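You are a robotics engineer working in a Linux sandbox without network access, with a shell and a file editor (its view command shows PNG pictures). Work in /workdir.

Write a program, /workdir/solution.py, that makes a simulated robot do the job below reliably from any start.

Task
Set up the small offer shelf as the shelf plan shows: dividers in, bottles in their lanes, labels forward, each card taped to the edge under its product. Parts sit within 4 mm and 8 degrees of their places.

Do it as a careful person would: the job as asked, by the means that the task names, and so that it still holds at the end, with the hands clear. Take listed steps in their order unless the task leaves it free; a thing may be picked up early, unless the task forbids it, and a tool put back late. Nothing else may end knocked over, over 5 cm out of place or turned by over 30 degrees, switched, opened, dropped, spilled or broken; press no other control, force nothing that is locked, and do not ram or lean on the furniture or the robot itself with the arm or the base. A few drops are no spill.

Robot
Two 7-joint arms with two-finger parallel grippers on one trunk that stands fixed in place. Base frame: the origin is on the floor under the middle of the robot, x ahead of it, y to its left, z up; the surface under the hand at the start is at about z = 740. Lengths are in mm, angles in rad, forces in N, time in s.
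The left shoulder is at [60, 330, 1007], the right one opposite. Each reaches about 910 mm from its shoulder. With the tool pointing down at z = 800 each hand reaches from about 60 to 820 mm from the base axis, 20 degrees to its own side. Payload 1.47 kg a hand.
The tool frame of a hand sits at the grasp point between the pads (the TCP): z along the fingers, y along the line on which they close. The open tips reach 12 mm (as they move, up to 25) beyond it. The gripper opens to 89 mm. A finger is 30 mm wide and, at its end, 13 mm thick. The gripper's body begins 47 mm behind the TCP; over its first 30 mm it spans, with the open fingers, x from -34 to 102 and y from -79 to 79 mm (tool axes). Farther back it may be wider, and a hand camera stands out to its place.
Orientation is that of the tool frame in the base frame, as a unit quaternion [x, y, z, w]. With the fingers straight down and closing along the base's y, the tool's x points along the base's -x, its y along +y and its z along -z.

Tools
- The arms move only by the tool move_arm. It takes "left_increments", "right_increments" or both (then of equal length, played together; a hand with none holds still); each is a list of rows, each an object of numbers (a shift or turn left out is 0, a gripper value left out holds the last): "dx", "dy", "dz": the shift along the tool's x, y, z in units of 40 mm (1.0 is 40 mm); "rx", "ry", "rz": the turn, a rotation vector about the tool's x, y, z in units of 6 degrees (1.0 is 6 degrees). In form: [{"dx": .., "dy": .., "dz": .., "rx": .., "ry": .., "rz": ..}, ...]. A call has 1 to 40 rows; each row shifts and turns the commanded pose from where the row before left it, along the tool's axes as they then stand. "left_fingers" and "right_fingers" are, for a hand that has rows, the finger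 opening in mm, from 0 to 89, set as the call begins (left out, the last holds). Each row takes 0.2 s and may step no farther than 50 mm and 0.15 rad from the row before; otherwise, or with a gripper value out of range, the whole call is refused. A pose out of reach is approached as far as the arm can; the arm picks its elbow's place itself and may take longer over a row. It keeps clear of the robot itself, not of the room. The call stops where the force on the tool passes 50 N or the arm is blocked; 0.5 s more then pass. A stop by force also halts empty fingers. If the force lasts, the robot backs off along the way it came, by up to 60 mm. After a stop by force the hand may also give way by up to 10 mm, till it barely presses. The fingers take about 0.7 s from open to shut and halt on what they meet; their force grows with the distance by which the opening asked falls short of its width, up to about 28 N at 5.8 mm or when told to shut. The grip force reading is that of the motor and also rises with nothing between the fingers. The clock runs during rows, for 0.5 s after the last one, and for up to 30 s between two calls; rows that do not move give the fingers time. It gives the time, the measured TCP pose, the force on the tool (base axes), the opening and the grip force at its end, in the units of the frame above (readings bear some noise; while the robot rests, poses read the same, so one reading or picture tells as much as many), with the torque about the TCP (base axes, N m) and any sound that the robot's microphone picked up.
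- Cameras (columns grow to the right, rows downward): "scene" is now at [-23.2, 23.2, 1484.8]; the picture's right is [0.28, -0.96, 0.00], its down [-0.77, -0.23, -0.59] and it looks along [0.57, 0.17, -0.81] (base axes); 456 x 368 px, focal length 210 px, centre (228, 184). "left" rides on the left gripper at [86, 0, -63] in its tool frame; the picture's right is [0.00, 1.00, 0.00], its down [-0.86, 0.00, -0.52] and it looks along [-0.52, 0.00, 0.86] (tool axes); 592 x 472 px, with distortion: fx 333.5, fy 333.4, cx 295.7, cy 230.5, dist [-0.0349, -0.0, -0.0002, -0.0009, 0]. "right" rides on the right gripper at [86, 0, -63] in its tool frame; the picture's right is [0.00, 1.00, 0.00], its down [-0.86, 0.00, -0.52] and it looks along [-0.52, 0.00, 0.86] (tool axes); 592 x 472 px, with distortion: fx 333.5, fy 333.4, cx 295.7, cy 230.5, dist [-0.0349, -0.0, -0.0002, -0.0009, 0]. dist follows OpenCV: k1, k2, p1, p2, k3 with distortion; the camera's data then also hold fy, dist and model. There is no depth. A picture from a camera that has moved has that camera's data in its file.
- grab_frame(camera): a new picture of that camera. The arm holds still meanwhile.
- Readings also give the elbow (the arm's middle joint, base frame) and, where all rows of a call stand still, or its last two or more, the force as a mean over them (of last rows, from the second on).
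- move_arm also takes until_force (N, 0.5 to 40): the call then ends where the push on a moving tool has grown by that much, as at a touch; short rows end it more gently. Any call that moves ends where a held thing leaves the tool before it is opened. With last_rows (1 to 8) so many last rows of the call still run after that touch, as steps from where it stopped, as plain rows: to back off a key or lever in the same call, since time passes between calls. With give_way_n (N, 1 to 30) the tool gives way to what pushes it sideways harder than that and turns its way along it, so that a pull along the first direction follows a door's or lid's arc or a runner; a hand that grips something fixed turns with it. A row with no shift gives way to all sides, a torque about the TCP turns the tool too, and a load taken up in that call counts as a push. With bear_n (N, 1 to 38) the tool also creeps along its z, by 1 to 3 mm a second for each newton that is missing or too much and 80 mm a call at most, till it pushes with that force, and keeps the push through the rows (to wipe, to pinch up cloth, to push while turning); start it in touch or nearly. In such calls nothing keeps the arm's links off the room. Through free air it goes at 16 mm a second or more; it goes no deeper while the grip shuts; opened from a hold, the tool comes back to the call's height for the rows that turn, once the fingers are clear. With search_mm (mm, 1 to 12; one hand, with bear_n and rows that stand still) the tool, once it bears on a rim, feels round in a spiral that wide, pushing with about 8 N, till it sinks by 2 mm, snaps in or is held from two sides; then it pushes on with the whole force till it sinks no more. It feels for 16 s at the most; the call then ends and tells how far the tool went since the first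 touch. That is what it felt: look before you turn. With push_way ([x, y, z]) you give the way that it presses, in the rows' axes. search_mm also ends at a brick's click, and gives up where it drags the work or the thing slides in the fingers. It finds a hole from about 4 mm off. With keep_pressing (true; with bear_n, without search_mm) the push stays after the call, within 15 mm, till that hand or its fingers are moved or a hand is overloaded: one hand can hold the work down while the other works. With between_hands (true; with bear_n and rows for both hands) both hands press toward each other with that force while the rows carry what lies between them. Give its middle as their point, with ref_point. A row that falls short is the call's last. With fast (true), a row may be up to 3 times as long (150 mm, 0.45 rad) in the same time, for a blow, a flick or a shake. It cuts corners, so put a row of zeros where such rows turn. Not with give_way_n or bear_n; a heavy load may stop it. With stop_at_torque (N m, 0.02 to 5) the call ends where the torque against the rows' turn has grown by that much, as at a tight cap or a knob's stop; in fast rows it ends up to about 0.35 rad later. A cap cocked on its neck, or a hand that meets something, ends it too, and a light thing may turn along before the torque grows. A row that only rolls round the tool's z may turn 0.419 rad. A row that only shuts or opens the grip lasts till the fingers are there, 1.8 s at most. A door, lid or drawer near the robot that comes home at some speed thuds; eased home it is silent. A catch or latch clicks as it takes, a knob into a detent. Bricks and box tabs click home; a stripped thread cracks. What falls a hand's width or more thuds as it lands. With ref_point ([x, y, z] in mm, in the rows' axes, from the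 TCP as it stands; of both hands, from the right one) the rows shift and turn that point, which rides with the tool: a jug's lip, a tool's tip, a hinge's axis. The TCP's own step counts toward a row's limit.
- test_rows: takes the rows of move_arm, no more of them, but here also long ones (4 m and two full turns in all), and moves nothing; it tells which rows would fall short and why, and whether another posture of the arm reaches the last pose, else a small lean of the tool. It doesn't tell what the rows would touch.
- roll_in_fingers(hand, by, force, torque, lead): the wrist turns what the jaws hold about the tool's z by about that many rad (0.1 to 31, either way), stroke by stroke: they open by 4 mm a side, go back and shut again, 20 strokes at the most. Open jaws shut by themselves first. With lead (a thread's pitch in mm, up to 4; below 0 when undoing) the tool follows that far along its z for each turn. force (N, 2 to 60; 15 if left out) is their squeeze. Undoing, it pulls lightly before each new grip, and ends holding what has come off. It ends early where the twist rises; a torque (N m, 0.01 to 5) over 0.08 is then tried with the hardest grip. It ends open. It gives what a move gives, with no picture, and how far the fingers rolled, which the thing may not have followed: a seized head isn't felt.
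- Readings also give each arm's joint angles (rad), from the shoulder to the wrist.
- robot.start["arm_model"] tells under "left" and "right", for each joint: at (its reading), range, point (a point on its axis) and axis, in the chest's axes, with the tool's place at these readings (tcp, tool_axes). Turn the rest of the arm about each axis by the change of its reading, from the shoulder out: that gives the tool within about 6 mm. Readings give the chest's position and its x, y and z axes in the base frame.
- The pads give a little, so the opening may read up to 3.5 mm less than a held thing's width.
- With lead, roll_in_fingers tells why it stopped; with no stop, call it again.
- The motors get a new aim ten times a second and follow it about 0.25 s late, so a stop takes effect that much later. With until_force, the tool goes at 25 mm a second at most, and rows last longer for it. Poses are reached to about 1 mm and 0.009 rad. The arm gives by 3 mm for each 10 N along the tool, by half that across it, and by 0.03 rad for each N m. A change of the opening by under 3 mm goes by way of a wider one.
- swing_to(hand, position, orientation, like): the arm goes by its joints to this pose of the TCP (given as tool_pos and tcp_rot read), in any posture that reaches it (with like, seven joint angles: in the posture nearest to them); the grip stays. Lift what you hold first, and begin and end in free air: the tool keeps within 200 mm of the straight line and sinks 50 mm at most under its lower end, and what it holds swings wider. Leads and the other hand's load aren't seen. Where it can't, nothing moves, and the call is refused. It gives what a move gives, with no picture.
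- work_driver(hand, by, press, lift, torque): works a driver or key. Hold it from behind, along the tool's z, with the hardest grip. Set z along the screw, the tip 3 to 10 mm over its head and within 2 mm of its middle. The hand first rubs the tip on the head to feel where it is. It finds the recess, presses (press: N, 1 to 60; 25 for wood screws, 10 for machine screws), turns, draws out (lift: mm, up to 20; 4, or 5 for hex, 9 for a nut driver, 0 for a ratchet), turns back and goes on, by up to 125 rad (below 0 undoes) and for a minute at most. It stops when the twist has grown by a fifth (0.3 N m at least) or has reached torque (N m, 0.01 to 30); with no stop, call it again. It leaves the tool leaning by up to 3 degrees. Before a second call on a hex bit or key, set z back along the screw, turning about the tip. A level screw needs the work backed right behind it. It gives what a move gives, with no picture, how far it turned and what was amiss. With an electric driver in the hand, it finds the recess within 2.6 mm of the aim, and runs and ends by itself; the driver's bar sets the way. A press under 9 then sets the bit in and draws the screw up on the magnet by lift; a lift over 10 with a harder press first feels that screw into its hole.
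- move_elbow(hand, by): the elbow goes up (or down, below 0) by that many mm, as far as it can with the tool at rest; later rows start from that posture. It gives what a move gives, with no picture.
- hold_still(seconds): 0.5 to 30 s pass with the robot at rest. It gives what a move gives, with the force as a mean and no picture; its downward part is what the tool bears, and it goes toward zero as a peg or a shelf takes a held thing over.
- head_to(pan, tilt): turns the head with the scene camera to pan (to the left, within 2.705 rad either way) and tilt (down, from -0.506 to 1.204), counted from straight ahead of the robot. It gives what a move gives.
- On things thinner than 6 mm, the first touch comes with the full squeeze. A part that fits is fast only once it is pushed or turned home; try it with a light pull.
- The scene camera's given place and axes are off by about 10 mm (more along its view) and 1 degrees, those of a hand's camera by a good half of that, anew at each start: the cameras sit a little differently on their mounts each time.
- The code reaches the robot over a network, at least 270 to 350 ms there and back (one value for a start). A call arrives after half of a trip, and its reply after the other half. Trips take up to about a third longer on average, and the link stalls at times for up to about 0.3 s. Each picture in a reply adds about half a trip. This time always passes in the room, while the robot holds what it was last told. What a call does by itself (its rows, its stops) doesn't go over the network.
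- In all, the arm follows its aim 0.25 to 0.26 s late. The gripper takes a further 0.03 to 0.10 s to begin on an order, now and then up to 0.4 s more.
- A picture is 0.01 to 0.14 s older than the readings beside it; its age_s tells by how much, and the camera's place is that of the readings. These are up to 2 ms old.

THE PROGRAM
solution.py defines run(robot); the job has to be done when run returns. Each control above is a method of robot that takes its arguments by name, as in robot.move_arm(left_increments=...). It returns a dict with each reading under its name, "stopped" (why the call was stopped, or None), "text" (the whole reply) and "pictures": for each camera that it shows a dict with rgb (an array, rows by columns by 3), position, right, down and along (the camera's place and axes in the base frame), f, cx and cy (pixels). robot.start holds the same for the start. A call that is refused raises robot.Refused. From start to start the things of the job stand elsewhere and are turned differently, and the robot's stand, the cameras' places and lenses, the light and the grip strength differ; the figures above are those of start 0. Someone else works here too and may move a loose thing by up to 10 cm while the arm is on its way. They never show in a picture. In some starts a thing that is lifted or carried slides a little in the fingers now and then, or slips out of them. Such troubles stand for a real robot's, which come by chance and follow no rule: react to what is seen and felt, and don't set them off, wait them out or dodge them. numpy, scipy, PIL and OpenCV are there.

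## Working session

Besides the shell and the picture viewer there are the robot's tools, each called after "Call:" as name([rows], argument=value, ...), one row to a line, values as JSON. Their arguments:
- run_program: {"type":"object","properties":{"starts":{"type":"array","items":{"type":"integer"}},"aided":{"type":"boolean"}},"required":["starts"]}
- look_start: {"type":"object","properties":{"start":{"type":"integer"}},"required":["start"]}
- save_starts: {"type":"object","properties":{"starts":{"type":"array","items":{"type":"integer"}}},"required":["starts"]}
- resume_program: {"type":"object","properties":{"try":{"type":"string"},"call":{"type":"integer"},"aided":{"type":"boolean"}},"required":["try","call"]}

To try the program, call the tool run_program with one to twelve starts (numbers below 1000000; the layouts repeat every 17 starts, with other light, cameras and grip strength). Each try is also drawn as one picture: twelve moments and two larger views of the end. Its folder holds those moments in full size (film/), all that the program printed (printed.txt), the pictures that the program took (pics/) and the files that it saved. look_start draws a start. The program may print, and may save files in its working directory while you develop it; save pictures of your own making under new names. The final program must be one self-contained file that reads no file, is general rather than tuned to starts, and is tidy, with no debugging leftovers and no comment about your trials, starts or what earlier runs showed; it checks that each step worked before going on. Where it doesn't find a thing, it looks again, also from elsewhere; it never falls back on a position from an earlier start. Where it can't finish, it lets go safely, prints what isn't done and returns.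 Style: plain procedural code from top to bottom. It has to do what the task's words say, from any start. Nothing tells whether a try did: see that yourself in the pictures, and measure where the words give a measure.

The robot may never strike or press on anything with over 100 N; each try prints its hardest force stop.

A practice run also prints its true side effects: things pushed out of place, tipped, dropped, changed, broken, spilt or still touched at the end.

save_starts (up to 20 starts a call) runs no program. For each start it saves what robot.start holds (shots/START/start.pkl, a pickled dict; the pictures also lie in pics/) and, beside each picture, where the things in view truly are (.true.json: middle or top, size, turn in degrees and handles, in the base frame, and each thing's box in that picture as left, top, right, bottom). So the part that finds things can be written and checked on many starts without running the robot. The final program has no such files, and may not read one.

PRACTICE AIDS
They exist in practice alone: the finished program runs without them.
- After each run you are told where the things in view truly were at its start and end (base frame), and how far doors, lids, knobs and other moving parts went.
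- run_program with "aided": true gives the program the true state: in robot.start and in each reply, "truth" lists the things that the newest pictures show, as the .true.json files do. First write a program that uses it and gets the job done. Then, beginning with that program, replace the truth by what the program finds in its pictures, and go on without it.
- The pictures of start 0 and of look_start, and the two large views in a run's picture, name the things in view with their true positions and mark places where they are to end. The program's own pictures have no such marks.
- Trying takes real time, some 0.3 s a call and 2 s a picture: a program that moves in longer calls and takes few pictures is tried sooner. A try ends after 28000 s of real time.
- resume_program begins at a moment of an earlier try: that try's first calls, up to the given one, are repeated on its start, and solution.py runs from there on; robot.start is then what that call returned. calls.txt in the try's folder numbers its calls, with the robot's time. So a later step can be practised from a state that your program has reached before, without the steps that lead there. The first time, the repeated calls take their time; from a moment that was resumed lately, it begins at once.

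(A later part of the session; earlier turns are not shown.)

```bash
cd /workdir && cat src/j_job.py; cat dev/lib.py
```

```text
# ---------------------------------------------------------------- the job

# How far a thing that was just set down, or is checked at the end, is expected to be from where it was left.
PLACED = {"bottle": np.array([10, 10, 0.4, 0.003, 0.003, 0.05]), "divider": np.array([1, 3, 5, 0.05, 0.03, 0.02]),
          "card": np.array([0.5, 10, 10, 0.2, 0.02, 0.02])}


def report(trouble):
    print(f"{world.reading['clock']:.0f} s: {trouble}")


def begin(robot):
    world.robot, world.reading = robot, robot.start
    load_arms(robot.start)
    world.aim = {hand: pose_of(hand) for hand in HANDS}
    world.opening = {hand: world.reading[hand + "_width"] for hand in HANDS}
    world.load, world.grasp = dict.fromkeys(HANDS), dict.fromkeys(HANDS)
    world.mount = {camera: np.zeros(6) for camera in (*HANDS, "scene")}
    world.shelf, world.plan, world.stands, world.unseen, world.snags, world.cast = None, None, [], [], [], {}
    kinds = [("divider", None)] * 5 + [(kind, product) for kind in ("bottle", "bottle", "card") for product in PRODUCTS]
    world.things = [SimpleNamespace(kind=kind, product=product, searches=0, failures=0) for kind, product in kinds]
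    for thing in world.things:
        lose(thing, np.array([500.0, 0, TABLE_Z]))


def lay_out():
    """Notes the places that the plan asks for, and the part of the table on which things are known to stand."""
    places = [("divider", None, slot_place(index)) for index in range(5)]
    places += [("bottle", product, bottle_place(lane, x)) for x in BOTTLE_DEPTHS for lane, product in enumerate(world.lanes)]
    places += [("card", product, card_place(lane)) for lane, product in enumerate(world.lanes)]
    world.places = [SimpleNamespace(kind=kind, product=product, pose=pose, failures=0) for kind, product, pose in places]
    spots = [each.pose[:2, 3] for each in world.things + world.places if each.pose is not None]
    world.table = cv2.convexHull(np.array(spots, np.float32))


def sits(thing, place):
    if thing.pose is None or (thing.kind, thing.product) != (place.kind, place.product):
        return False
    off = inverse(place.pose) @ thing.pose
    off = off @ turn(0, 0, np.pi) if thing.kind == "divider" and off[0, 0] < 0 else off
    return np.abs(apply(off, MIDDLE[thing.kind]) - MIDDLE[thing.kind]).max() < 3.2 and angle_between(off, np.eye(4)) < 0.1


def open_places():
    return [place for place in world.places if not any(sits(thing, place) for thing in world.things)]


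def next_move():
    """The thing to move next and its place: dividers from left to right, then bottles from the back, then cards."""
    moves = []
    for place in [place for place in open_places() if place.failures < 6]:
        earlier = world.places[:next(i for i, each in enumerate(world.places) if each is place)]
        if moves and (place.kind == "divider" or place.kind != moves[0][2].kind):
            continue
        if place.kind == "bottle" and any(each is move[2] for each in earlier for move in moves if each.product == place.product):
            continue
        for thing in world.things:
            alike = thing.pose is not None and (thing.kind, thing.product) == (place.kind, place.product)
            if alike and not any(sits(thing, each) for each in earlier):
                x, y, z = apply(inverse(world.shelf), thing.pose[:3, 3])
                if thing.kind == "divider":
                    rank = min([leg[0] for leg in plan_move(thing, place.pose)], default=50) + 3 * any(sits(thing, each) for each in world.places)
                elif thing.kind == "bottle":
                    rank = -20 * (z > -50 or not stands(thing.pose)) - 10 * (x > 150 and y < 260) + place.pose[1, 3] / 100 + x / 1000
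                else:
                    rank = -x / 100
                moves.append((rank + 25 * thing.failures, thing, place))
    return min(moves, key=lambda move: move[0], default=(0, None, None))[1:]


def choose_leg(thing, goal):
    """The best hand, grasp and end of the next leg for which there is a free way; None if there is none."""
    for many in (False, True):
        for _, hand, grasp, end in plan_move(thing, goal, many)[:8]:
            park(OTHER[hand])
            start = backed_off(hand, reach_for(hand, thing, thing.pose, grasp))
            if way_to(hand, start, grasp.width + grasp.play) is not None and (end is None or can_carry(hand, thing, grasp, end)):
                return hand, grasp, end
    return None


def move_thing(thing, place):
    """Moves the thing one leg toward its place. False if no way is found."""
    if thing.kind != "divider" or not stands(thing.pose):
        study(thing)
    leg = choose_leg(thing, place.pose)
    if leg is None:
        return False
    hand, grasp, leg_end = leg
    take(hand, thing, grasp)
    if leg_end is None:
        hand, leg_end = hand_over(hand, place.pose), place.pose
        park(OTHER[hand])
    deliver(hand, leg_end)
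    if thing.kind == "card" and sits(thing, place):
        press_card(thing, (hand, OTHER[hand]))
    return True


def recover(thing):
    """Empties the hands, setting down what they still hold, and draws them back; the thing is then looked for anew."""
    for hand in HANDS:
        near = pose_of(hand)[:3, 3]
        if world.load[hand] is not None:
            if holds(hand):
                nudge(hand, (0, 0, TABLE_Z + 10 - near[2]), 4.0, until_force=3)
            lose(world.load[hand], near)
            set_fingers(hand, world.grasp[hand].width + 12)
            world.load[hand] = None
        if not is_parked(hand):
            retreat(hand)
            nudge(hand, (0, 0, np.clip(world.shelf[2, 3] + 200 - pose_of(hand)[2, 3], 0, 120)))
    if thing is not None and thing.pose is not None:
        lose(thing, middle_of(thing))


def inspect_shelf():
    """Checks all the things on the shelf from the front and from above."""
    views = []
    for y in (110, -110):
        views += look_round(50, y, ((-250, 0, 190), (-10, 0, 380)))
    review(views, PLACED)
    for thing, view in itertools.product(world.things, views):
        if thing.kind == "bottle" and thing.pose is not None:
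            read_label(thing, view)


def run(robot):
    begin(robot)
    try:
        survey()
    except RuntimeError as trouble:
        report(trouble)
        print("Not done: nothing was set up.")
        return
    lay_out()
    inspected = False
    for _ in range(70):
        thing = place = None
        try:
            if lost_things():
                search()
            thing, place = next_move()
            if thing is None and inspected:
                break
            inspected = thing is None
            if inspected:
                inspect_shelf()
            elif not move_thing(thing, place):
                report(f"no way is found to move the {name_of(thing)}")
                thing.failures += 1
                place.failures += 1
        except RuntimeError as trouble:
            report(trouble)
            recover(thing)
            if place is not None:
                thing.failures += 0.1
                place.failures += 1
    for hand in HANDS:
        poses = way_to(hand, park_pose(hand))
        if poses is not None:
            play(hand, poses)
    missing = [name_of(place) for place in open_places()]
    print("Not done, out of place: " + ", ".join(missing) if missing else "The shelf is set up.")
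import pickle,glob,sys,time,os,json
os.chdir('/workdir')
exec(''.join(open(f).read() for f in sorted(glob.glob('src/[a-z]_*.py'))))
np.set_printoptions(precision=1,suppress=True,linewidth=170)
def note(*a): pass
world.mount={k:np.zeros(6) for k in ('left','right','scene')}; world.unseen=[]; world.cast={}; world.things=[]; world.load=dict.fromkeys(HANDS); world.grasp=dict.fromkeys(HANDS); world.stands=[]; world.snags=[]; world.plan=None; world.shelf=None
load_arms(pickle.load(open('shots/0/start.pkl','rb')))
def fn(run,i): return 'runs/%s/v%03d.pkl'%(run,i)
def rec(f):
    r=pickle.load(open(f,'rb')); r['picture']['rgb']=cv2.imdecode(r['picture']['rgb'],1); r['file']=f; return r
def restore(r):
    for k,v in r.items():
        if k not in ('picture','camera','truth','call','tag','file'): setattr(world,k,v)
def view_of(r,bal=True):
    keep=getattr(world,'reading',None); world.reading=r['reading']
    v=make_view(r['camera'],r['picture']); v.rec=r
    return balance(v) if bal and world.shelf is not None else v
def at(run,i,ids=()):
    """restores the state at picture i and gives the views of ids (default: i)"""
    r=rec(fn(run,i)); restore(r); vs=[view_of(rec(fn(run,k))) for k in (ids or [i])]; world.reading=r['reading']; return vs
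def show(ims,cols,name='a',gamma=.75):
    h=max(i.shape[0] for i in ims); w=max(i.shape[1] for i in ims)
    ims=[np.repeat(i[...,None],3,2) if i.ndim==2 else i for i in ims]
    ims=[np.pad(255*(np.clip(i,0,255)/255.)**gamma,((0,h-i.shape[0]),(0,w-i.shape[1]),(0,0))).astype(np.uint8) for i in ims]
    while len(ims)%cols: ims.append(ims[0]*0)
    cv2.imwrite('pics/%s.png'%name,np.vstack([np.hstack(ims[i:i+cols]) for i in range(0,len(ims),cols)])[:,:,::-1])
def face(v,T,ys,zs,img=None):
    Z,Y=np.meshgrid(zs,ys,indexing='ij'); P=np.stack([0*Y,Y,Z],-1)
    return sample(v.rgb if img is None else img,project(v,apply(T,P)))
def pic(run,i):
    r=rec(fn(run,i)); im=r['picture']['rgb'].astype(np.float32); im=im*200/np.percentile(im,90)
    im=np.ascontiguousarray(im); cv2.putText(im,'%s v%d %s'%(run[4:],i,r['camera'][0]),(5,16),0,.55,(255,0,255),2); return im
def pics(lst,cols=3,scale=.75,name='a'):
    show([cv2.resize(pic(*x),None,fx=scale,fy=scale,interpolation=cv2.INTER_AREA) for x in lst],cols,name)
def truths(r):
    T=r['truth']; return (T['things'] if isinstance(T,dict) else T) or []
def tpose(t,deck=844.4):
    yaw=np.radians(t['yaw']); c=t['centre']
    if 'bottle' in t['name']: return upright(c[0],c[1],740 if c[2]<818 else deck if abs(c[2]-921)<1.1 else c[2]-76.5,yaw+np.pi/2)
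    if 'divider' in t['name']: return upright(c[0],c[1],803 if c[2]==775 else deck+43 if c[2]==860 else c[2]+27.5,yaw)
    return upright(c[0],c[1],c[2]+32,yaw+np.pi/2)
def tthing(t):
    return SimpleNamespace(kind=t['name'].split()[-1],product=next((p for p in PRODUCTS if p in t['name']),None),pose=tpose(t),truth=t,views=[])
def tthings(r): return [tthing(t) for t in truths(r) if t['name'].split()[-1] in('bottle','divider','card')]
def overlay(v,t,pose,zoom=3,half=70,room=None):
    c=project(v,apply(pose,(0,0,85 if t.kind=='bottle' else -30))).astype(int); im=np.pad(v.rgb,((300,300),(300,300),(0,0)))
    c=np.clip(c,-100,(690,570)); o=c-half
    im=cv2.resize(im[o[1]+300:o[1]+300+2*half,o[0]+300:o[0]+300+2*half],None,fx=zoom,fy=zoom,interpolation=cv2.INTER_CUBIC)
    for rows,_ in outlines(t,v,pose):
        for p in project(v,apply(pose,rows[:,:3])): cv2.circle(im,tuple((((p-o+.5)*zoom-.5)*16).astype(int).tolist()),14,(255,0,0),-1,8,4)
    return im
def state(run,call,v):
    """restores the state at a trouble, with the reading made from the aims"""
    at(run,v); s=pickle.load(open('runs/%s/s%03d.pkl'%(run,call),'rb')); restore(s); return s['focus']
def put(hand,pose):
    world.reading=dict(world.reading); world.aim[hand]=pose
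    world.reading[hand+'_tool_pos']=pose[:3,3]; world.reading[hand+'_tcp_rot']=Rotation.from_matrix(pose[:3,:3]).as_quat(); world.reading[hand+'_joint angles']=easy_joints(hand,pose)
def goal_for(t):
    return next(p for p in open_places() if (p.kind,p.product)==(t.kind,t.product))
def try_plan(t,goal=None,n=10,many=False):
    goal=goal_for(t).pose if goal is None else goal
    for h in HANDS: put(h,park_pose(h))
    t0=time.time(); legs=plan_move(t,goal,many); print(name_of(t),apply(inverse(world.shelf),middle_of(t)),'tilt',round(np.degrees(tilt_of(t.pose))),'legs',len(legs),'%.1fs'%(time.time()-t0))
    for c,hand,g,end in legs[:n]:
        start=backed_off(hand,reach_for(hand,t,t.pose,g)); t0=time.time()
        w=way_to(hand,start,g.width+g.play) is not None; cc=end is None or can_carry(hand,t,g,end)
        print('   %.2f'%c,hand,g.width,g.pose[:3,3],g.pose[:3,2].round(1),None if end is None else (apply(inverse(world.shelf),end[:3,3]),round(np.degrees(tilt_of(end)))),w,cc,'%.1fs'%(time.time()-t0))
        if w and cc: return legs
    return legs
```

Call:
run_program(starts=[19,20,22,25,27,28,29,30], aided=true)

```text
start 19: the program ran to its end; ended at 1599 s after 660 calls; force stops 0; side effects: none; picture: runs/023_start19/film.png
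truly, at the start (base frame, mm): shelf divider middle [465.0, -544.0, 775.0], turned 8.0 degrees; shelf divider middle [515.0, -537.0, 775.0], turned 8.0 degrees; shelf divider middle [564.0, -530.0, 775.0], turned 8.0 degrees; shelf divider middle [614.0, -522.0, 775.0], turned 8.0 degrees; shelf divider middle [663.0, -515.0, 775.0], turned 8.0 degrees; small floor wash bottle middle [837.0, 144.0, 816.0], turned -13.0 degrees; small floor wash bottle middle [675.0, 231.0, 816.0], turned -88.0 degrees; small surface cleaner bottle middle [583.0, 155.0, 816.0], turned 153.0 degrees; small surface cleaner bottle middle [750.0, 122.0, 816.0], turned -58.0 degrees; small bath cleaner bottle middle [576.0, 221.0, 816.0], turned -170.0 degrees; small bath cleaner bottle middle [464.0, 22.0, 816.0], turned 129.0 degrees; small toilet gel bottle middle [427.0, 190.0, 816.0], turned -91.0 degrees; small toilet gel bottle middle [398.0, 112.0, 816.0], turned 144.0 degrees; floor wash card middle [386.0, -233.0, 778.0], turned -87.0 degrees; surface cleaner card middle [373.0, -9.0, 778.0], turned -87.0 degrees; bath cleaner card middle [393.0, -345.0, 778.0], turned -87.0 degrees
truly, at the end (base frame, mm): shelf divider middle [599.0, -374.0, 860.0], turned 90.0 degrees; shelf divider middle [599.0, -158.0, 860.0], turned 90.0 degrees; shelf divider middle [599.0, -266.0, 860.0], turned 90.0 degrees; shelf divider middle [599.0, 58.0, 860.0], turned 90.0 degrees; shelf divider middle [600.0, -50.0, 860.0], turned 90.0 degrees; small floor wash bottle middle [598.0, 3.0, 921.0], turned -90.0 degrees; small floor wash bottle middle [642.0, 4.0, 921.0], turned -90.0 degrees; small surface cleaner bottle middle [642.0, -103.0, 921.0], turned -89.0 degrees; small surface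 cleaner bottle middle [597.0, -105.0, 921.0], turned -88.0 degrees; small bath cleaner bottle middle [596.0, -213.0, 921.0], turned -90.0 degrees; small bath cleaner bottle middle [641.0, -212.0, 921.0], turned -90.0 degrees; small toilet gel bottle middle [598.0, -319.0, 921.0], turned -90.0 degrees; small toilet gel bottle middle [642.0, -320.0, 921.0], turned -90.0 degrees; floor wash card middle [520.0, 4.0, 819.0], turned -90.0 degrees; surface cleaner card middle [520.0, -104.0, 819.0], turned -90.0 degrees; bath cleaner card middle [520.0, -212.0, 819.0], turned -90.0 degrees
The shelf is set up.
[dev] real 2410 s, cpu 206 s, calls 660, pictures 202, clock 1599

start 20: the program ran to its end; ended at 1590 s after 619 calls; force stops 0; side effects: none; picture: runs/023_start20/film.png
truly, at the start (base frame, mm): shelf divider middle [424.0, -273.0, 775.0], turned -9.0 degrees; shelf divider middle [473.0, -280.0, 775.0], turned -9.0 degrees; shelf divider middle [523.0, -288.0, 775.0], turned -9.0 degrees; shelf divider middle [572.0, -296.0, 775.0], turned -9.0 degrees; shelf divider middle [622.0, -304.0, 775.0], turned -9.0 degrees; small floor wash bottle middle [622.0, 160.0, 816.0], turned 12.0 degrees; small floor wash bottle middle [785.0, 373.0, 816.0], turned -17.0 degrees; small surface cleaner bottle middle [656.0, 320.0, 816.0], turned -124.0 degrees; small surface cleaner bottle middle [550.0, 475.0, 816.0], turned -66.0 degrees; small bath cleaner bottle middle [477.0, 413.0, 816.0], turned 66.0 degrees; small bath cleaner bottle middle [386.0, 388.0, 816.0], turned 94.0 degrees; small toilet gel bottle middle [328.0, 472.0, 816.0], turned -12.0 degrees; small toilet gel bottle middle [363.0, 219.0, 816.0], turned 46.0 degrees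; floor wash card middle [266.0, 22.0, 778.0], turned -88.0 degrees; surface cleaner card middle [260.0, 246.0, 778.0], turned -88.0 degrees; bath cleaner card middle [269.0, -90.0, 778.0], turned -88.0 degrees
truly, at the end (base frame, mm): shelf divider middle [497.0, 308.0, 860.0], turned 90.0 degrees; shelf divider middle [499.0, -16.0, 860.0], turned -90.0 degrees; shelf divider middle [498.0, 92.0, 860.0], turned 90.0 degrees; shelf divider middle [499.0, -124.0, 860.0], turned -90.0 degrees; shelf divider middle [498.0, 201.0, 860.0], turned 90.0 degrees; small floor wash bottle middle [542.0, 253.0, 921.0], turned -90.0 degrees; small floor wash bottle middle [498.0, 255.0, 921.0], turned -91.0 degrees; small surface cleaner bottle middle [541.0, 146.0, 921.0], turned -91.0 degrees; small surface cleaner bottle middle [498.0, 146.0, 921.0], turned -90.0 degrees; small bath cleaner bottle middle [498.0, 36.0, 921.0], turned -90.0 degrees; small bath cleaner bottle middle [543.0, 39.0, 921.0], turned -90.0 degrees; small toilet gel bottle middle [543.0, -69.0, 921.0], turned -91.0 degrees; small toilet gel bottle middle [499.0, -71.0, 921.0], turned -89.0 degrees; floor wash card middle [419.0, 254.0, 819.0], turned -90.0 degrees; surface cleaner card middle [419.0, 145.0, 819.0], turned -90.0 degrees; bath cleaner card middle [419.0, 38.0, 819.0], turned -90.0 degrees
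1383 s c544 v165: the surface cleaner card is not where it was
  v168 locate surface cleaner card no
  v171 locate surface cleaner card ([263.0, 248.0, 778.0], 2)
The shelf is set up.
[dev] real 2283 s, cpu 203 s, calls 619, pictures 186, clock 1590

start 22: the program ran to its end; ended at 2030 s after 808 calls; force stops 0; side effects: offer toilet0 on the floor; picture: runs/023_start22/film.png
truly, at the start (base frame, mm): shelf divider middle [328.0, -411.0, 775.0], turned -15.0 degrees; shelf divider middle [377.0, -424.0, 775.0], turned -15.0 degrees; shelf divider middle [425.0, -438.0, 775.0], turned -15.0 degrees; shelf divider middle [473.0, -451.0, 775.0], turned -15.0 degrees; shelf divider middle [521.0, -464.0, 775.0], turned -15.0 degrees; small floor wash bottle middle [370.0, 228.0, 816.0], turned -5.0 degrees; small floor wash bottle middle [355.0, -15.0, 816.0], turned -104.0 degrees; small surface cleaner bottle middle [472.0, 280.0, 816.0], turned 130.0 degrees; small surface cleaner bottle middle [618.0, -52.0, 816.0], turned -111.0 degrees; small bath cleaner bottle middle [662.0, 231.0, 816.0], turned 18.0 degrees; small bath cleaner bottle middle [275.0, 257.0, 816.0], turned 102.0 degrees; small toilet gel bottle middle [324.0, 334.0, 816.0], turned 8.0 degrees; small toilet gel bottle middle [528.0, 355.0, 816.0], turned -15.0 degrees; floor wash card middle [267.0, -124.0, 778.0], turned -90.0 degrees; surface cleaner card middle [268.0, 100.0, 778.0], turned -90.0 degrees; bath cleaner card middle [266.0, -236.0, 778.0], turned -90.0 degrees
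truly, at the end (base frame, mm): shelf divider middle [499.0, -274.0, 860.0], turned 90.0 degrees; shelf divider middle [498.0, -58.0, 860.0], turned -90.0 degrees; shelf divider middle [498.0, 50.0, 860.0], turned -90.0 degrees; shelf divider middle [497.0, 158.0, 860.0], turned 90.0 degrees; shelf divider middle [500.0, -166.0, 860.0], turned -90.0 degrees; small floor wash bottle middle [497.0, 104.0, 921.0], turned -90.0 degrees; small floor wash bottle middle [541.0, 103.0, 921.0], turned -90.0 degrees; small surface cleaner bottle middle [496.0, -5.0, 921.0], turned -89.0 degrees; small surface cleaner bottle middle [541.0, -5.0, 921.0], turned -90.0 degrees; small bath cleaner bottle middle [542.0, -112.0, 921.0], turned -90.0 degrees; small bath cleaner bottle middle [499.0, -113.0, 921.0], turned -90.0 degrees; small toilet gel bottle middle [544.0, -220.0, 921.0], turned -89.0 degrees; floor wash card middle [419.0, 103.0, 819.0], turned -90.0 degrees; surface cleaner card middle [419.0, -5.0, 819.0], turned -90.0 degrees; bath cleaner card middle [420.0, -112.0, 820.0], turned -90.0 degrees; toilet gel card middle [420.0, -220.0, 818.0], turned -90.0 degrees
  v22 load divider 0.65 [ 0. -6.  0.] [-0.  0.  0.]
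646 s c271 v90: a move was stopped: stopped in row 12 (right hand): the held thing left the tool; the commanded pose is now th
  v93 locate toilet gel bottle no
  v96 locate toilet gel bottle no
  v99 locate toilet gel bottle no
  v102 locate toilet gel bottle no
  v105 locate toilet gel bottle no
  v108 locate toilet gel bottle no
  v111 locate toilet gel bottle no
  v114 locate toilet gel bottle no
  v121 load toilet gel bottle 0.76 [ 1.  1. -5.] [ 0. -0.  1.]
  v130 locate toilet gel bottle no
  v133 locate toilet gel bottle no
  v136 locate toilet gel bottle no
  v139 locate toilet gel bottle no
  v142 locate toilet gel bottle no
  v145 locate toilet gel bottle no
  v148 locate toilet gel bottle no
  v151 locate toilet gel bottle no
1120 s c445 v153: a move was stopped: stopped in row 14 (right hand): the held thing left the tool; the commanded pose is now th
  v156 locate bath cleaner bottle ([288.0, 224.0, 816.0], 0)
Not done, out of place: toilet gel bottle
[dev] real 2795 s, cpu 336 s, calls 808, pictures 255, clock 2030

start 25: the program ran to its end; ended at 1658 s after 664 calls; force stops 0; side effects: none; picture: runs/023_start25/film.png
truly, at the start (base frame, mm): shelf divider middle [490.0, -492.0, 775.0], turned -3.0 degrees; shelf divider middle [540.0, -495.0, 775.0], turned -3.0 degrees; shelf divider middle [590.0, -498.0, 775.0], turned -3.0 degrees; shelf divider middle [640.0, -501.0, 775.0], turned -3.0 degrees; shelf divider middle [690.0, -504.0, 775.0], turned -3.0 degrees; small floor wash bottle middle [577.0, 263.0, 816.0], turned -180.0 degrees; small floor wash bottle middle [600.0, 194.0, 816.0], turned 87.0 degrees; small surface cleaner bottle middle [721.0, 300.0, 816.0], turned 26.0 degrees; small surface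 cleaner bottle middle [402.0, 251.0, 816.0], turned -80.0 degrees; small bath cleaner bottle middle [845.0, 171.0, 816.0], turned -166.0 degrees; small bath cleaner bottle middle [698.0, 72.0, 817.0], turned -25.0 degrees; small toilet gel bottle middle [461.0, 116.0, 816.0], turned 158.0 degrees; small toilet gel bottle middle [694.0, 220.0, 816.0], turned -85.0 degrees; floor wash card middle [471.0, -223.0, 778.0], turned -98.0 degrees; surface cleaner card middle [502.0, -1.0, 778.0], turned -98.0 degrees; bath cleaner card middle [456.0, -334.0, 778.0], turned -98.0 degrees
truly, at the end (base frame, mm): shelf divider middle [599.0, -216.0, 860.0], turned 90.0 degrees; shelf divider middle [599.0, -323.0, 860.0], turned -90.0 degrees; shelf divider middle [598.0, 0.0, 860.0], turned 90.0 degrees; shelf divider middle [598.0, -107.0, 860.0], turned -90.0 degrees; shelf divider middle [597.0, 108.0, 860.0], turned -90.0 degrees; small floor wash bottle middle [641.0, 54.0, 921.0], turned -90.0 degrees; small floor wash bottle middle [597.0, 54.0, 921.0], turned -89.0 degrees; small surface cleaner bottle middle [597.0, -55.0, 921.0], turned -90.0 degrees; small surface cleaner bottle middle [641.0, -56.0, 921.0], turned -89.0 degrees; small bath cleaner bottle middle [597.0, -162.0, 921.0], turned -90.0 degrees; small bath cleaner bottle middle [643.0, -162.0, 921.0], turned -90.0 degrees; small toilet gel bottle middle [641.0, -269.0, 921.0], turned -90.0 degrees; small toilet gel bottle middle [598.0, -273.0, 921.0], turned -90.0 degrees; floor wash card middle [519.0, 53.0, 819.0], turned -90.0 degrees; surface cleaner card middle [520.0, -55.0, 819.0], turned -90.0 degrees; bath cleaner card middle [520.0, -163.0, 820.0], turned -90.0 degrees
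773 s c308 v97: a move was stopped: stopped in row 1 (left hand): the held thing left the tool; the commanded pose is now the 
  v100 locate bath cleaner bottle ([582.0, -163.0, 921.0], 0)
1300 s c525 v158: a move was stopped: stopped in row 5 (right hand): the force on the tool changed by as much as was asked; the 
  v161 locate toilet gel card ([489.0, -113.0, 778.0], 1)
1343 s c539 v163: a move was stopped: stopped in row 5 (right hand): the force on the tool changed by as much as was asked; the 
  v166 locate floor wash card ([473.0, -224.0, 778.0], 1)
1501 s c597 v178: no way is found to move the toilet gel card
1610 s c645 v190: no way is found to move the toilet gel card
1617 s c648 v191: no way is found to move the toilet gel card
1623 s c651 v192: no way is found to move the toilet gel card
1626 s c653 v193: no way is found to move the toilet gel card
Not done, out of place: toilet gel card
[dev] real 2501 s, cpu 249 s, calls 664, pictures 197, clock 1657

start 27: the program ran to its end; ended at 1561 s after 597 calls; force stops 0; side effects: none; picture: runs/023_start27/film.png
truly, at the start (base frame, mm): shelf divider middle [368.0, -472.0, 775.0], turned -22.0 degrees; shelf divider middle [414.0, -491.0, 775.0], turned -22.0 degrees; shelf divider middle [460.0, -510.0, 775.0], turned -22.0 degrees; shelf divider middle [507.0, -528.0, 775.0], turned -22.0 degrees; shelf divider middle [553.0, -547.0, 775.0], turned -22.0 degrees; small floor wash bottle middle [356.0, 236.0, 816.0], turned 76.0 degrees; small floor wash bottle middle [542.0, 258.0, 816.0], turned -162.0 degrees; small surface cleaner bottle middle [667.0, 58.0, 816.0], turned -72.0 degrees; small surface cleaner bottle middle [581.0, 164.0, 816.0], turned -107.0 degrees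; small bath cleaner bottle middle [772.0, 232.0, 816.0], turned -139.0 degrees; small bath cleaner bottle middle [482.0, 174.0, 816.0], turned -70.0 degrees; small toilet gel bottle middle [360.0, 130.0, 816.0], turned -179.0 degrees; small toilet gel bottle middle [408.0, -40.0, 816.0], turned 114.0 degrees; floor wash card middle [323.0, -221.0, 778.0], turned -92.0 degrees; surface cleaner card middle [332.0, 3.0, 778.0], turned -92.0 degrees; bath cleaner card middle [319.0, -333.0, 778.0], turned -92.0 degrees
truly, at the end (base frame, mm): shelf divider middle [548.0, -374.0, 860.0], turned 90.0 degrees; shelf divider middle [549.0, -266.0, 860.0], turned -90.0 degrees; shelf divider middle [548.0, 58.0, 860.0], turned -90.0 degrees; shelf divider middle [549.0, -50.0, 860.0], turned -90.0 degrees; shelf divider middle [549.0, -158.0, 860.0], turned 90.0 degrees; small floor wash bottle middle [592.0, 4.0, 921.0], turned -90.0 degrees; small floor wash bottle middle [547.0, 3.0, 921.0], turned -90.0 degrees; small surface cleaner bottle middle [592.0, -106.0, 921.0], turned -91.0 degrees; small surface cleaner bottle middle [547.0, -105.0, 921.0], turned -90.0 degrees; small bath cleaner bottle middle [548.0, -212.0, 921.0], turned -91.0 degrees; small bath cleaner bottle middle [592.0, -212.0, 921.0], turned -90.0 degrees; small toilet gel bottle middle [594.0, -321.0, 921.0], turned -90.0 degrees; small toilet gel bottle middle [549.0, -322.0, 921.0], turned -90.0 degrees; floor wash card middle [469.0, 3.0, 819.0], turned -90.0 degrees; surface cleaner card middle [470.0, -105.0, 820.0], turned -90.0 degrees; bath cleaner card middle [470.0, -211.0, 819.0], turned -90.0 degrees
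The shelf is set up.
[dev] real 2318 s, cpu 204 s, calls 597, pictures 176, clock 1560

start 28: the program ran to its end; ended at 1652 s after 638 calls; force stops 0; side effects: none; picture: runs/023_start28/film.png
truly, at the start (base frame, mm): shelf divider middle [469.0, -191.0, 775.0], turned -34.0 degrees; shelf divider middle [511.0, -219.0, 775.0], turned -34.0 degrees; shelf divider middle [552.0, -247.0, 775.0], turned -34.0 degrees; shelf divider middle [594.0, -274.0, 775.0], turned -34.0 degrees; shelf divider middle [636.0, -302.0, 775.0], turned -34.0 degrees; small floor wash bottle middle [625.0, 90.0, 816.0], turned -123.0 degrees; small floor wash bottle middle [583.0, 383.0, 816.0], turned 178.0 degrees; small surface cleaner bottle middle [404.0, 464.0, 816.0], turned 48.0 degrees; small bath cleaner bottle middle [380.0, 376.0, 816.0], turned 162.0 degrees; small bath cleaner bottle middle [377.0, 254.0, 816.0], turned 119.0 degrees; small toilet gel bottle middle [510.0, 421.0, 816.0], turned -105.0 degrees; small toilet gel bottle middle [628.0, 449.0, 816.0], turned -138.0 degrees; floor wash card middle [305.0, -77.0, 778.0], turned -94.0 degrees; surface cleaner card middle [319.0, 146.0, 778.0], turned -94.0 degrees; bath cleaner card middle [298.0, -189.0, 778.0], turned -94.0 degrees; toilet gel card middle [312.0, 34.0, 778.0], turned -94.0 degrees
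truly, at the end (base frame, mm): shelf divider middle [498.0, -124.0, 860.0], turned 90.0 degrees; shelf divider middle [500.0, 308.0, 860.0], turned 90.0 degrees; shelf divider middle [499.0, -16.0, 860.0], turned -90.0 degrees; shelf divider middle [499.0, 92.0, 860.0], turned -90.0 degrees; shelf divider middle [499.0, 201.0, 860.0], turned -90.0 degrees; small floor wash bottle middle [541.0, 254.0, 921.0], turned -90.0 degrees; small floor wash bottle middle [497.0, 253.0, 921.0], turned -90.0 degrees; small surface cleaner bottle middle [542.0, 146.0, 921.0], turned -90.0 degrees; small surface cleaner bottle middle [496.0, 144.0, 921.0], turned -89.0 degrees; small bath cleaner bottle middle [496.0, 37.0, 921.0], turned -90.0 degrees; small bath cleaner bottle middle [543.0, 37.0, 921.0], turned -90.0 degrees; small toilet gel bottle middle [544.0, -69.0, 921.0], turned -89.0 degrees; small toilet gel bottle middle [498.0, -70.0, 921.0], turned -89.0 degrees; floor wash card middle [419.0, 253.0, 819.0], turned -90.0 degrees; surface cleaner card middle [419.0, 145.0, 820.0], turned -90.0 degrees; bath cleaner card middle [419.0, 36.0, 819.0], turned -90.0 degrees
219 s c50 v17: a move was stopped: stopped in row 11 (left hand): the force on the tool changed by as much as was asked; the 
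  v20 locate divider ([469.0, -191.0, 775.0], 0)
478 s c168 v53: a move was stopped: stopped in row 12 (left hand): the force on the tool changed by as much as was asked; the 
  v56 locate divider ([469.0, -190.0, 776.0], 0)
  v60 load divider 0.76 [ -0. -10.  -1.] [38.  0.  0.]
542 s c191 v60: the divider has slid too far in the fingers
553 s c194 v60: no place is found for the divider
  v63 locate divider ([498.0, -123.0, 860.0], 0)
The shelf is set up.
[dev] real 2462 s, cpu 240 s, calls 638, pictures 188, clock 1652

start 29: the program ran to its end; ended at 1544 s after 611 calls; force stops 0; side effects: none; picture: runs/023_start29/film.png
truly, at the start (base frame, mm): shelf divider middle [372.0, -362.0, 775.0], turned 8.0 degrees; shelf divider middle [421.0, -355.0, 775.0], turned 8.0 degrees; shelf divider middle [471.0, -348.0, 775.0], turned 8.0 degrees; shelf divider middle [520.0, -341.0, 775.0], turned 8.0 degrees; shelf divider middle [570.0, -334.0, 775.0], turned 8.0 degrees; small floor wash bottle middle [395.0, 113.0, 816.0], turned -91.0 degrees; small floor wash bottle middle [639.0, -14.0, 816.0], turned -166.0 degrees; small surface cleaner bottle middle [670.0, 266.0, 816.0], turned -129.0 degrees; small surface cleaner bottle middle [493.0, 271.0, 816.0], turned 13.0 degrees; small bath cleaner bottle middle [313.0, 296.0, 816.0], turned 138.0 degrees; small bath cleaner bottle middle [311.0, 412.0, 816.0], turned 141.0 degrees; small toilet gel bottle middle [603.0, 374.0, 816.0], turned 106.0 degrees; small toilet gel bottle middle [436.0, 375.0, 816.0], turned -28.0 degrees; floor wash card middle [325.0, -74.0, 778.0], turned -93.0 degrees; surface cleaner card middle [337.0, 150.0, 778.0], turned -93.0 degrees; bath cleaner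 card middle [319.0, -185.0, 778.0], turned -93.0 degrees
truly, at the end (base frame, mm): shelf divider middle [498.0, -116.0, 860.0], turned 90.0 degrees; shelf divider middle [498.0, -224.0, 860.0], turned 90.0 degrees; shelf divider middle [499.0, -8.0, 860.0], turned 90.0 degrees; shelf divider middle [500.0, 208.0, 860.0], turned -90.0 degrees; shelf divider middle [500.0, 100.0, 860.0], turned 90.0 degrees; small floor wash bottle middle [498.0, 154.0, 921.0], turned -90.0 degrees; small floor wash bottle middle [542.0, 153.0, 921.0], turned -90.0 degrees; small surface cleaner bottle middle [496.0, 46.0, 921.0], turned -91.0 degrees; small surface cleaner bottle middle [541.0, 46.0, 921.0], turned -90.0 degrees; small bath cleaner bottle middle [497.0, -62.0, 921.0], turned -90.0 degrees; small bath cleaner bottle middle [541.0, -63.0, 921.0], turned -90.0 degrees; small toilet gel bottle middle [497.0, -172.0, 921.0], turned -90.0 degrees; small toilet gel bottle middle [542.0, -170.0, 921.0], turned -90.0 degrees; floor wash card middle [419.0, 154.0, 821.0], turned -90.0 degrees; surface cleaner card middle [419.0, 45.0, 821.0], turned -90.0 degrees; bath cleaner card middle [420.0, -62.0, 820.0], turned -90.0 degrees
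The shelf is set up.
[dev] real 2224 s, cpu 195 s, calls 611, pictures 180, clock 1544

start 30: the program ran to its end; ended at 1525 s after 646 calls; force stops 0; side effects: none; picture: runs/023_start30/film.png
truly, at the start (base frame, mm): shelf divider middle [294.0, -216.0, 775.0], turned -32.0 degrees; shelf divider middle [337.0, -242.0, 775.0], turned -32.0 degrees; shelf divider middle [379.0, -269.0, 775.0], turned -32.0 degrees; shelf divider middle [421.0, -295.0, 775.0], turned -32.0 degrees; shelf divider middle [464.0, -322.0, 775.0], turned -32.0 degrees; small floor wash bottle middle [589.0, 209.0, 817.0], turned 98.0 degrees; small floor wash bottle middle [661.0, 444.0, 816.0], turned -141.0 degrees; small surface cleaner bottle middle [340.0, 369.0, 816.0], turned 94.0 degrees; small surface cleaner bottle middle [559.0, 412.0, 816.0], turned -90.0 degrees; small bath cleaner bottle middle [385.0, 211.0, 816.0], turned 176.0 degrees; small bath cleaner bottle middle [438.0, 418.0, 816.0], turned 40.0 degrees; small toilet gel bottle middle [269.0, 368.0, 816.0], turned 134.0 degrees; small toilet gel bottle middle [675.0, 287.0, 816.0], turned -162.0 degrees; floor wash card middle [287.0, 33.0, 778.0], turned -89.0 degrees; surface cleaner card middle [281.0, 257.0, 778.0], turned -89.0 degrees; bath cleaner card middle [289.0, -79.0, 778.0], turned -89.0 degrees
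truly, at the end (base frame, mm): shelf divider middle [500.0, -124.0, 860.0], turned 90.0 degrees; shelf divider middle [499.0, 200.0, 860.0], turned 90.0 degrees; shelf divider middle [499.0, 308.0, 860.0], turned 90.0 degrees; shelf divider middle [499.0, 92.0, 860.0], turned -90.0 degrees; shelf divider middle [499.0, -16.0, 860.0], turned -90.0 degrees; small floor wash bottle middle [543.0, 253.0, 921.0], turned -90.0 degrees; small floor wash bottle middle [498.0, 254.0, 921.0], turned -90.0 degrees; small surface cleaner bottle middle [541.0, 145.0, 921.0], turned -89.0 degrees; small surface cleaner bottle middle [496.0, 145.0, 921.0], turned -89.0 degrees; small bath cleaner bottle middle [543.0, 39.0, 921.0], turned -91.0 degrees; small bath cleaner bottle middle [498.0, 38.0, 921.0], turned -90.0 degrees; small toilet gel bottle middle [497.0, -70.0, 921.0], turned -90.0 degrees; small toilet gel bottle middle [543.0, -70.0, 921.0], turned -90.0 degrees; floor wash card middle [419.0, 254.0, 818.0], turned -90.0 degrees; surface cleaner card middle [419.0, 146.0, 818.0], turned -90.0 degrees; bath cleaner card middle [419.0, 37.0, 818.0], turned -90.0 degrees
  v20 load divider 0.84 [  0.   0. -11.] [-1. -0. -0.]
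The shelf is set up.
[dev] real 2237 s, cpu 199 s, calls 646, pictures 189, clock 1525
```

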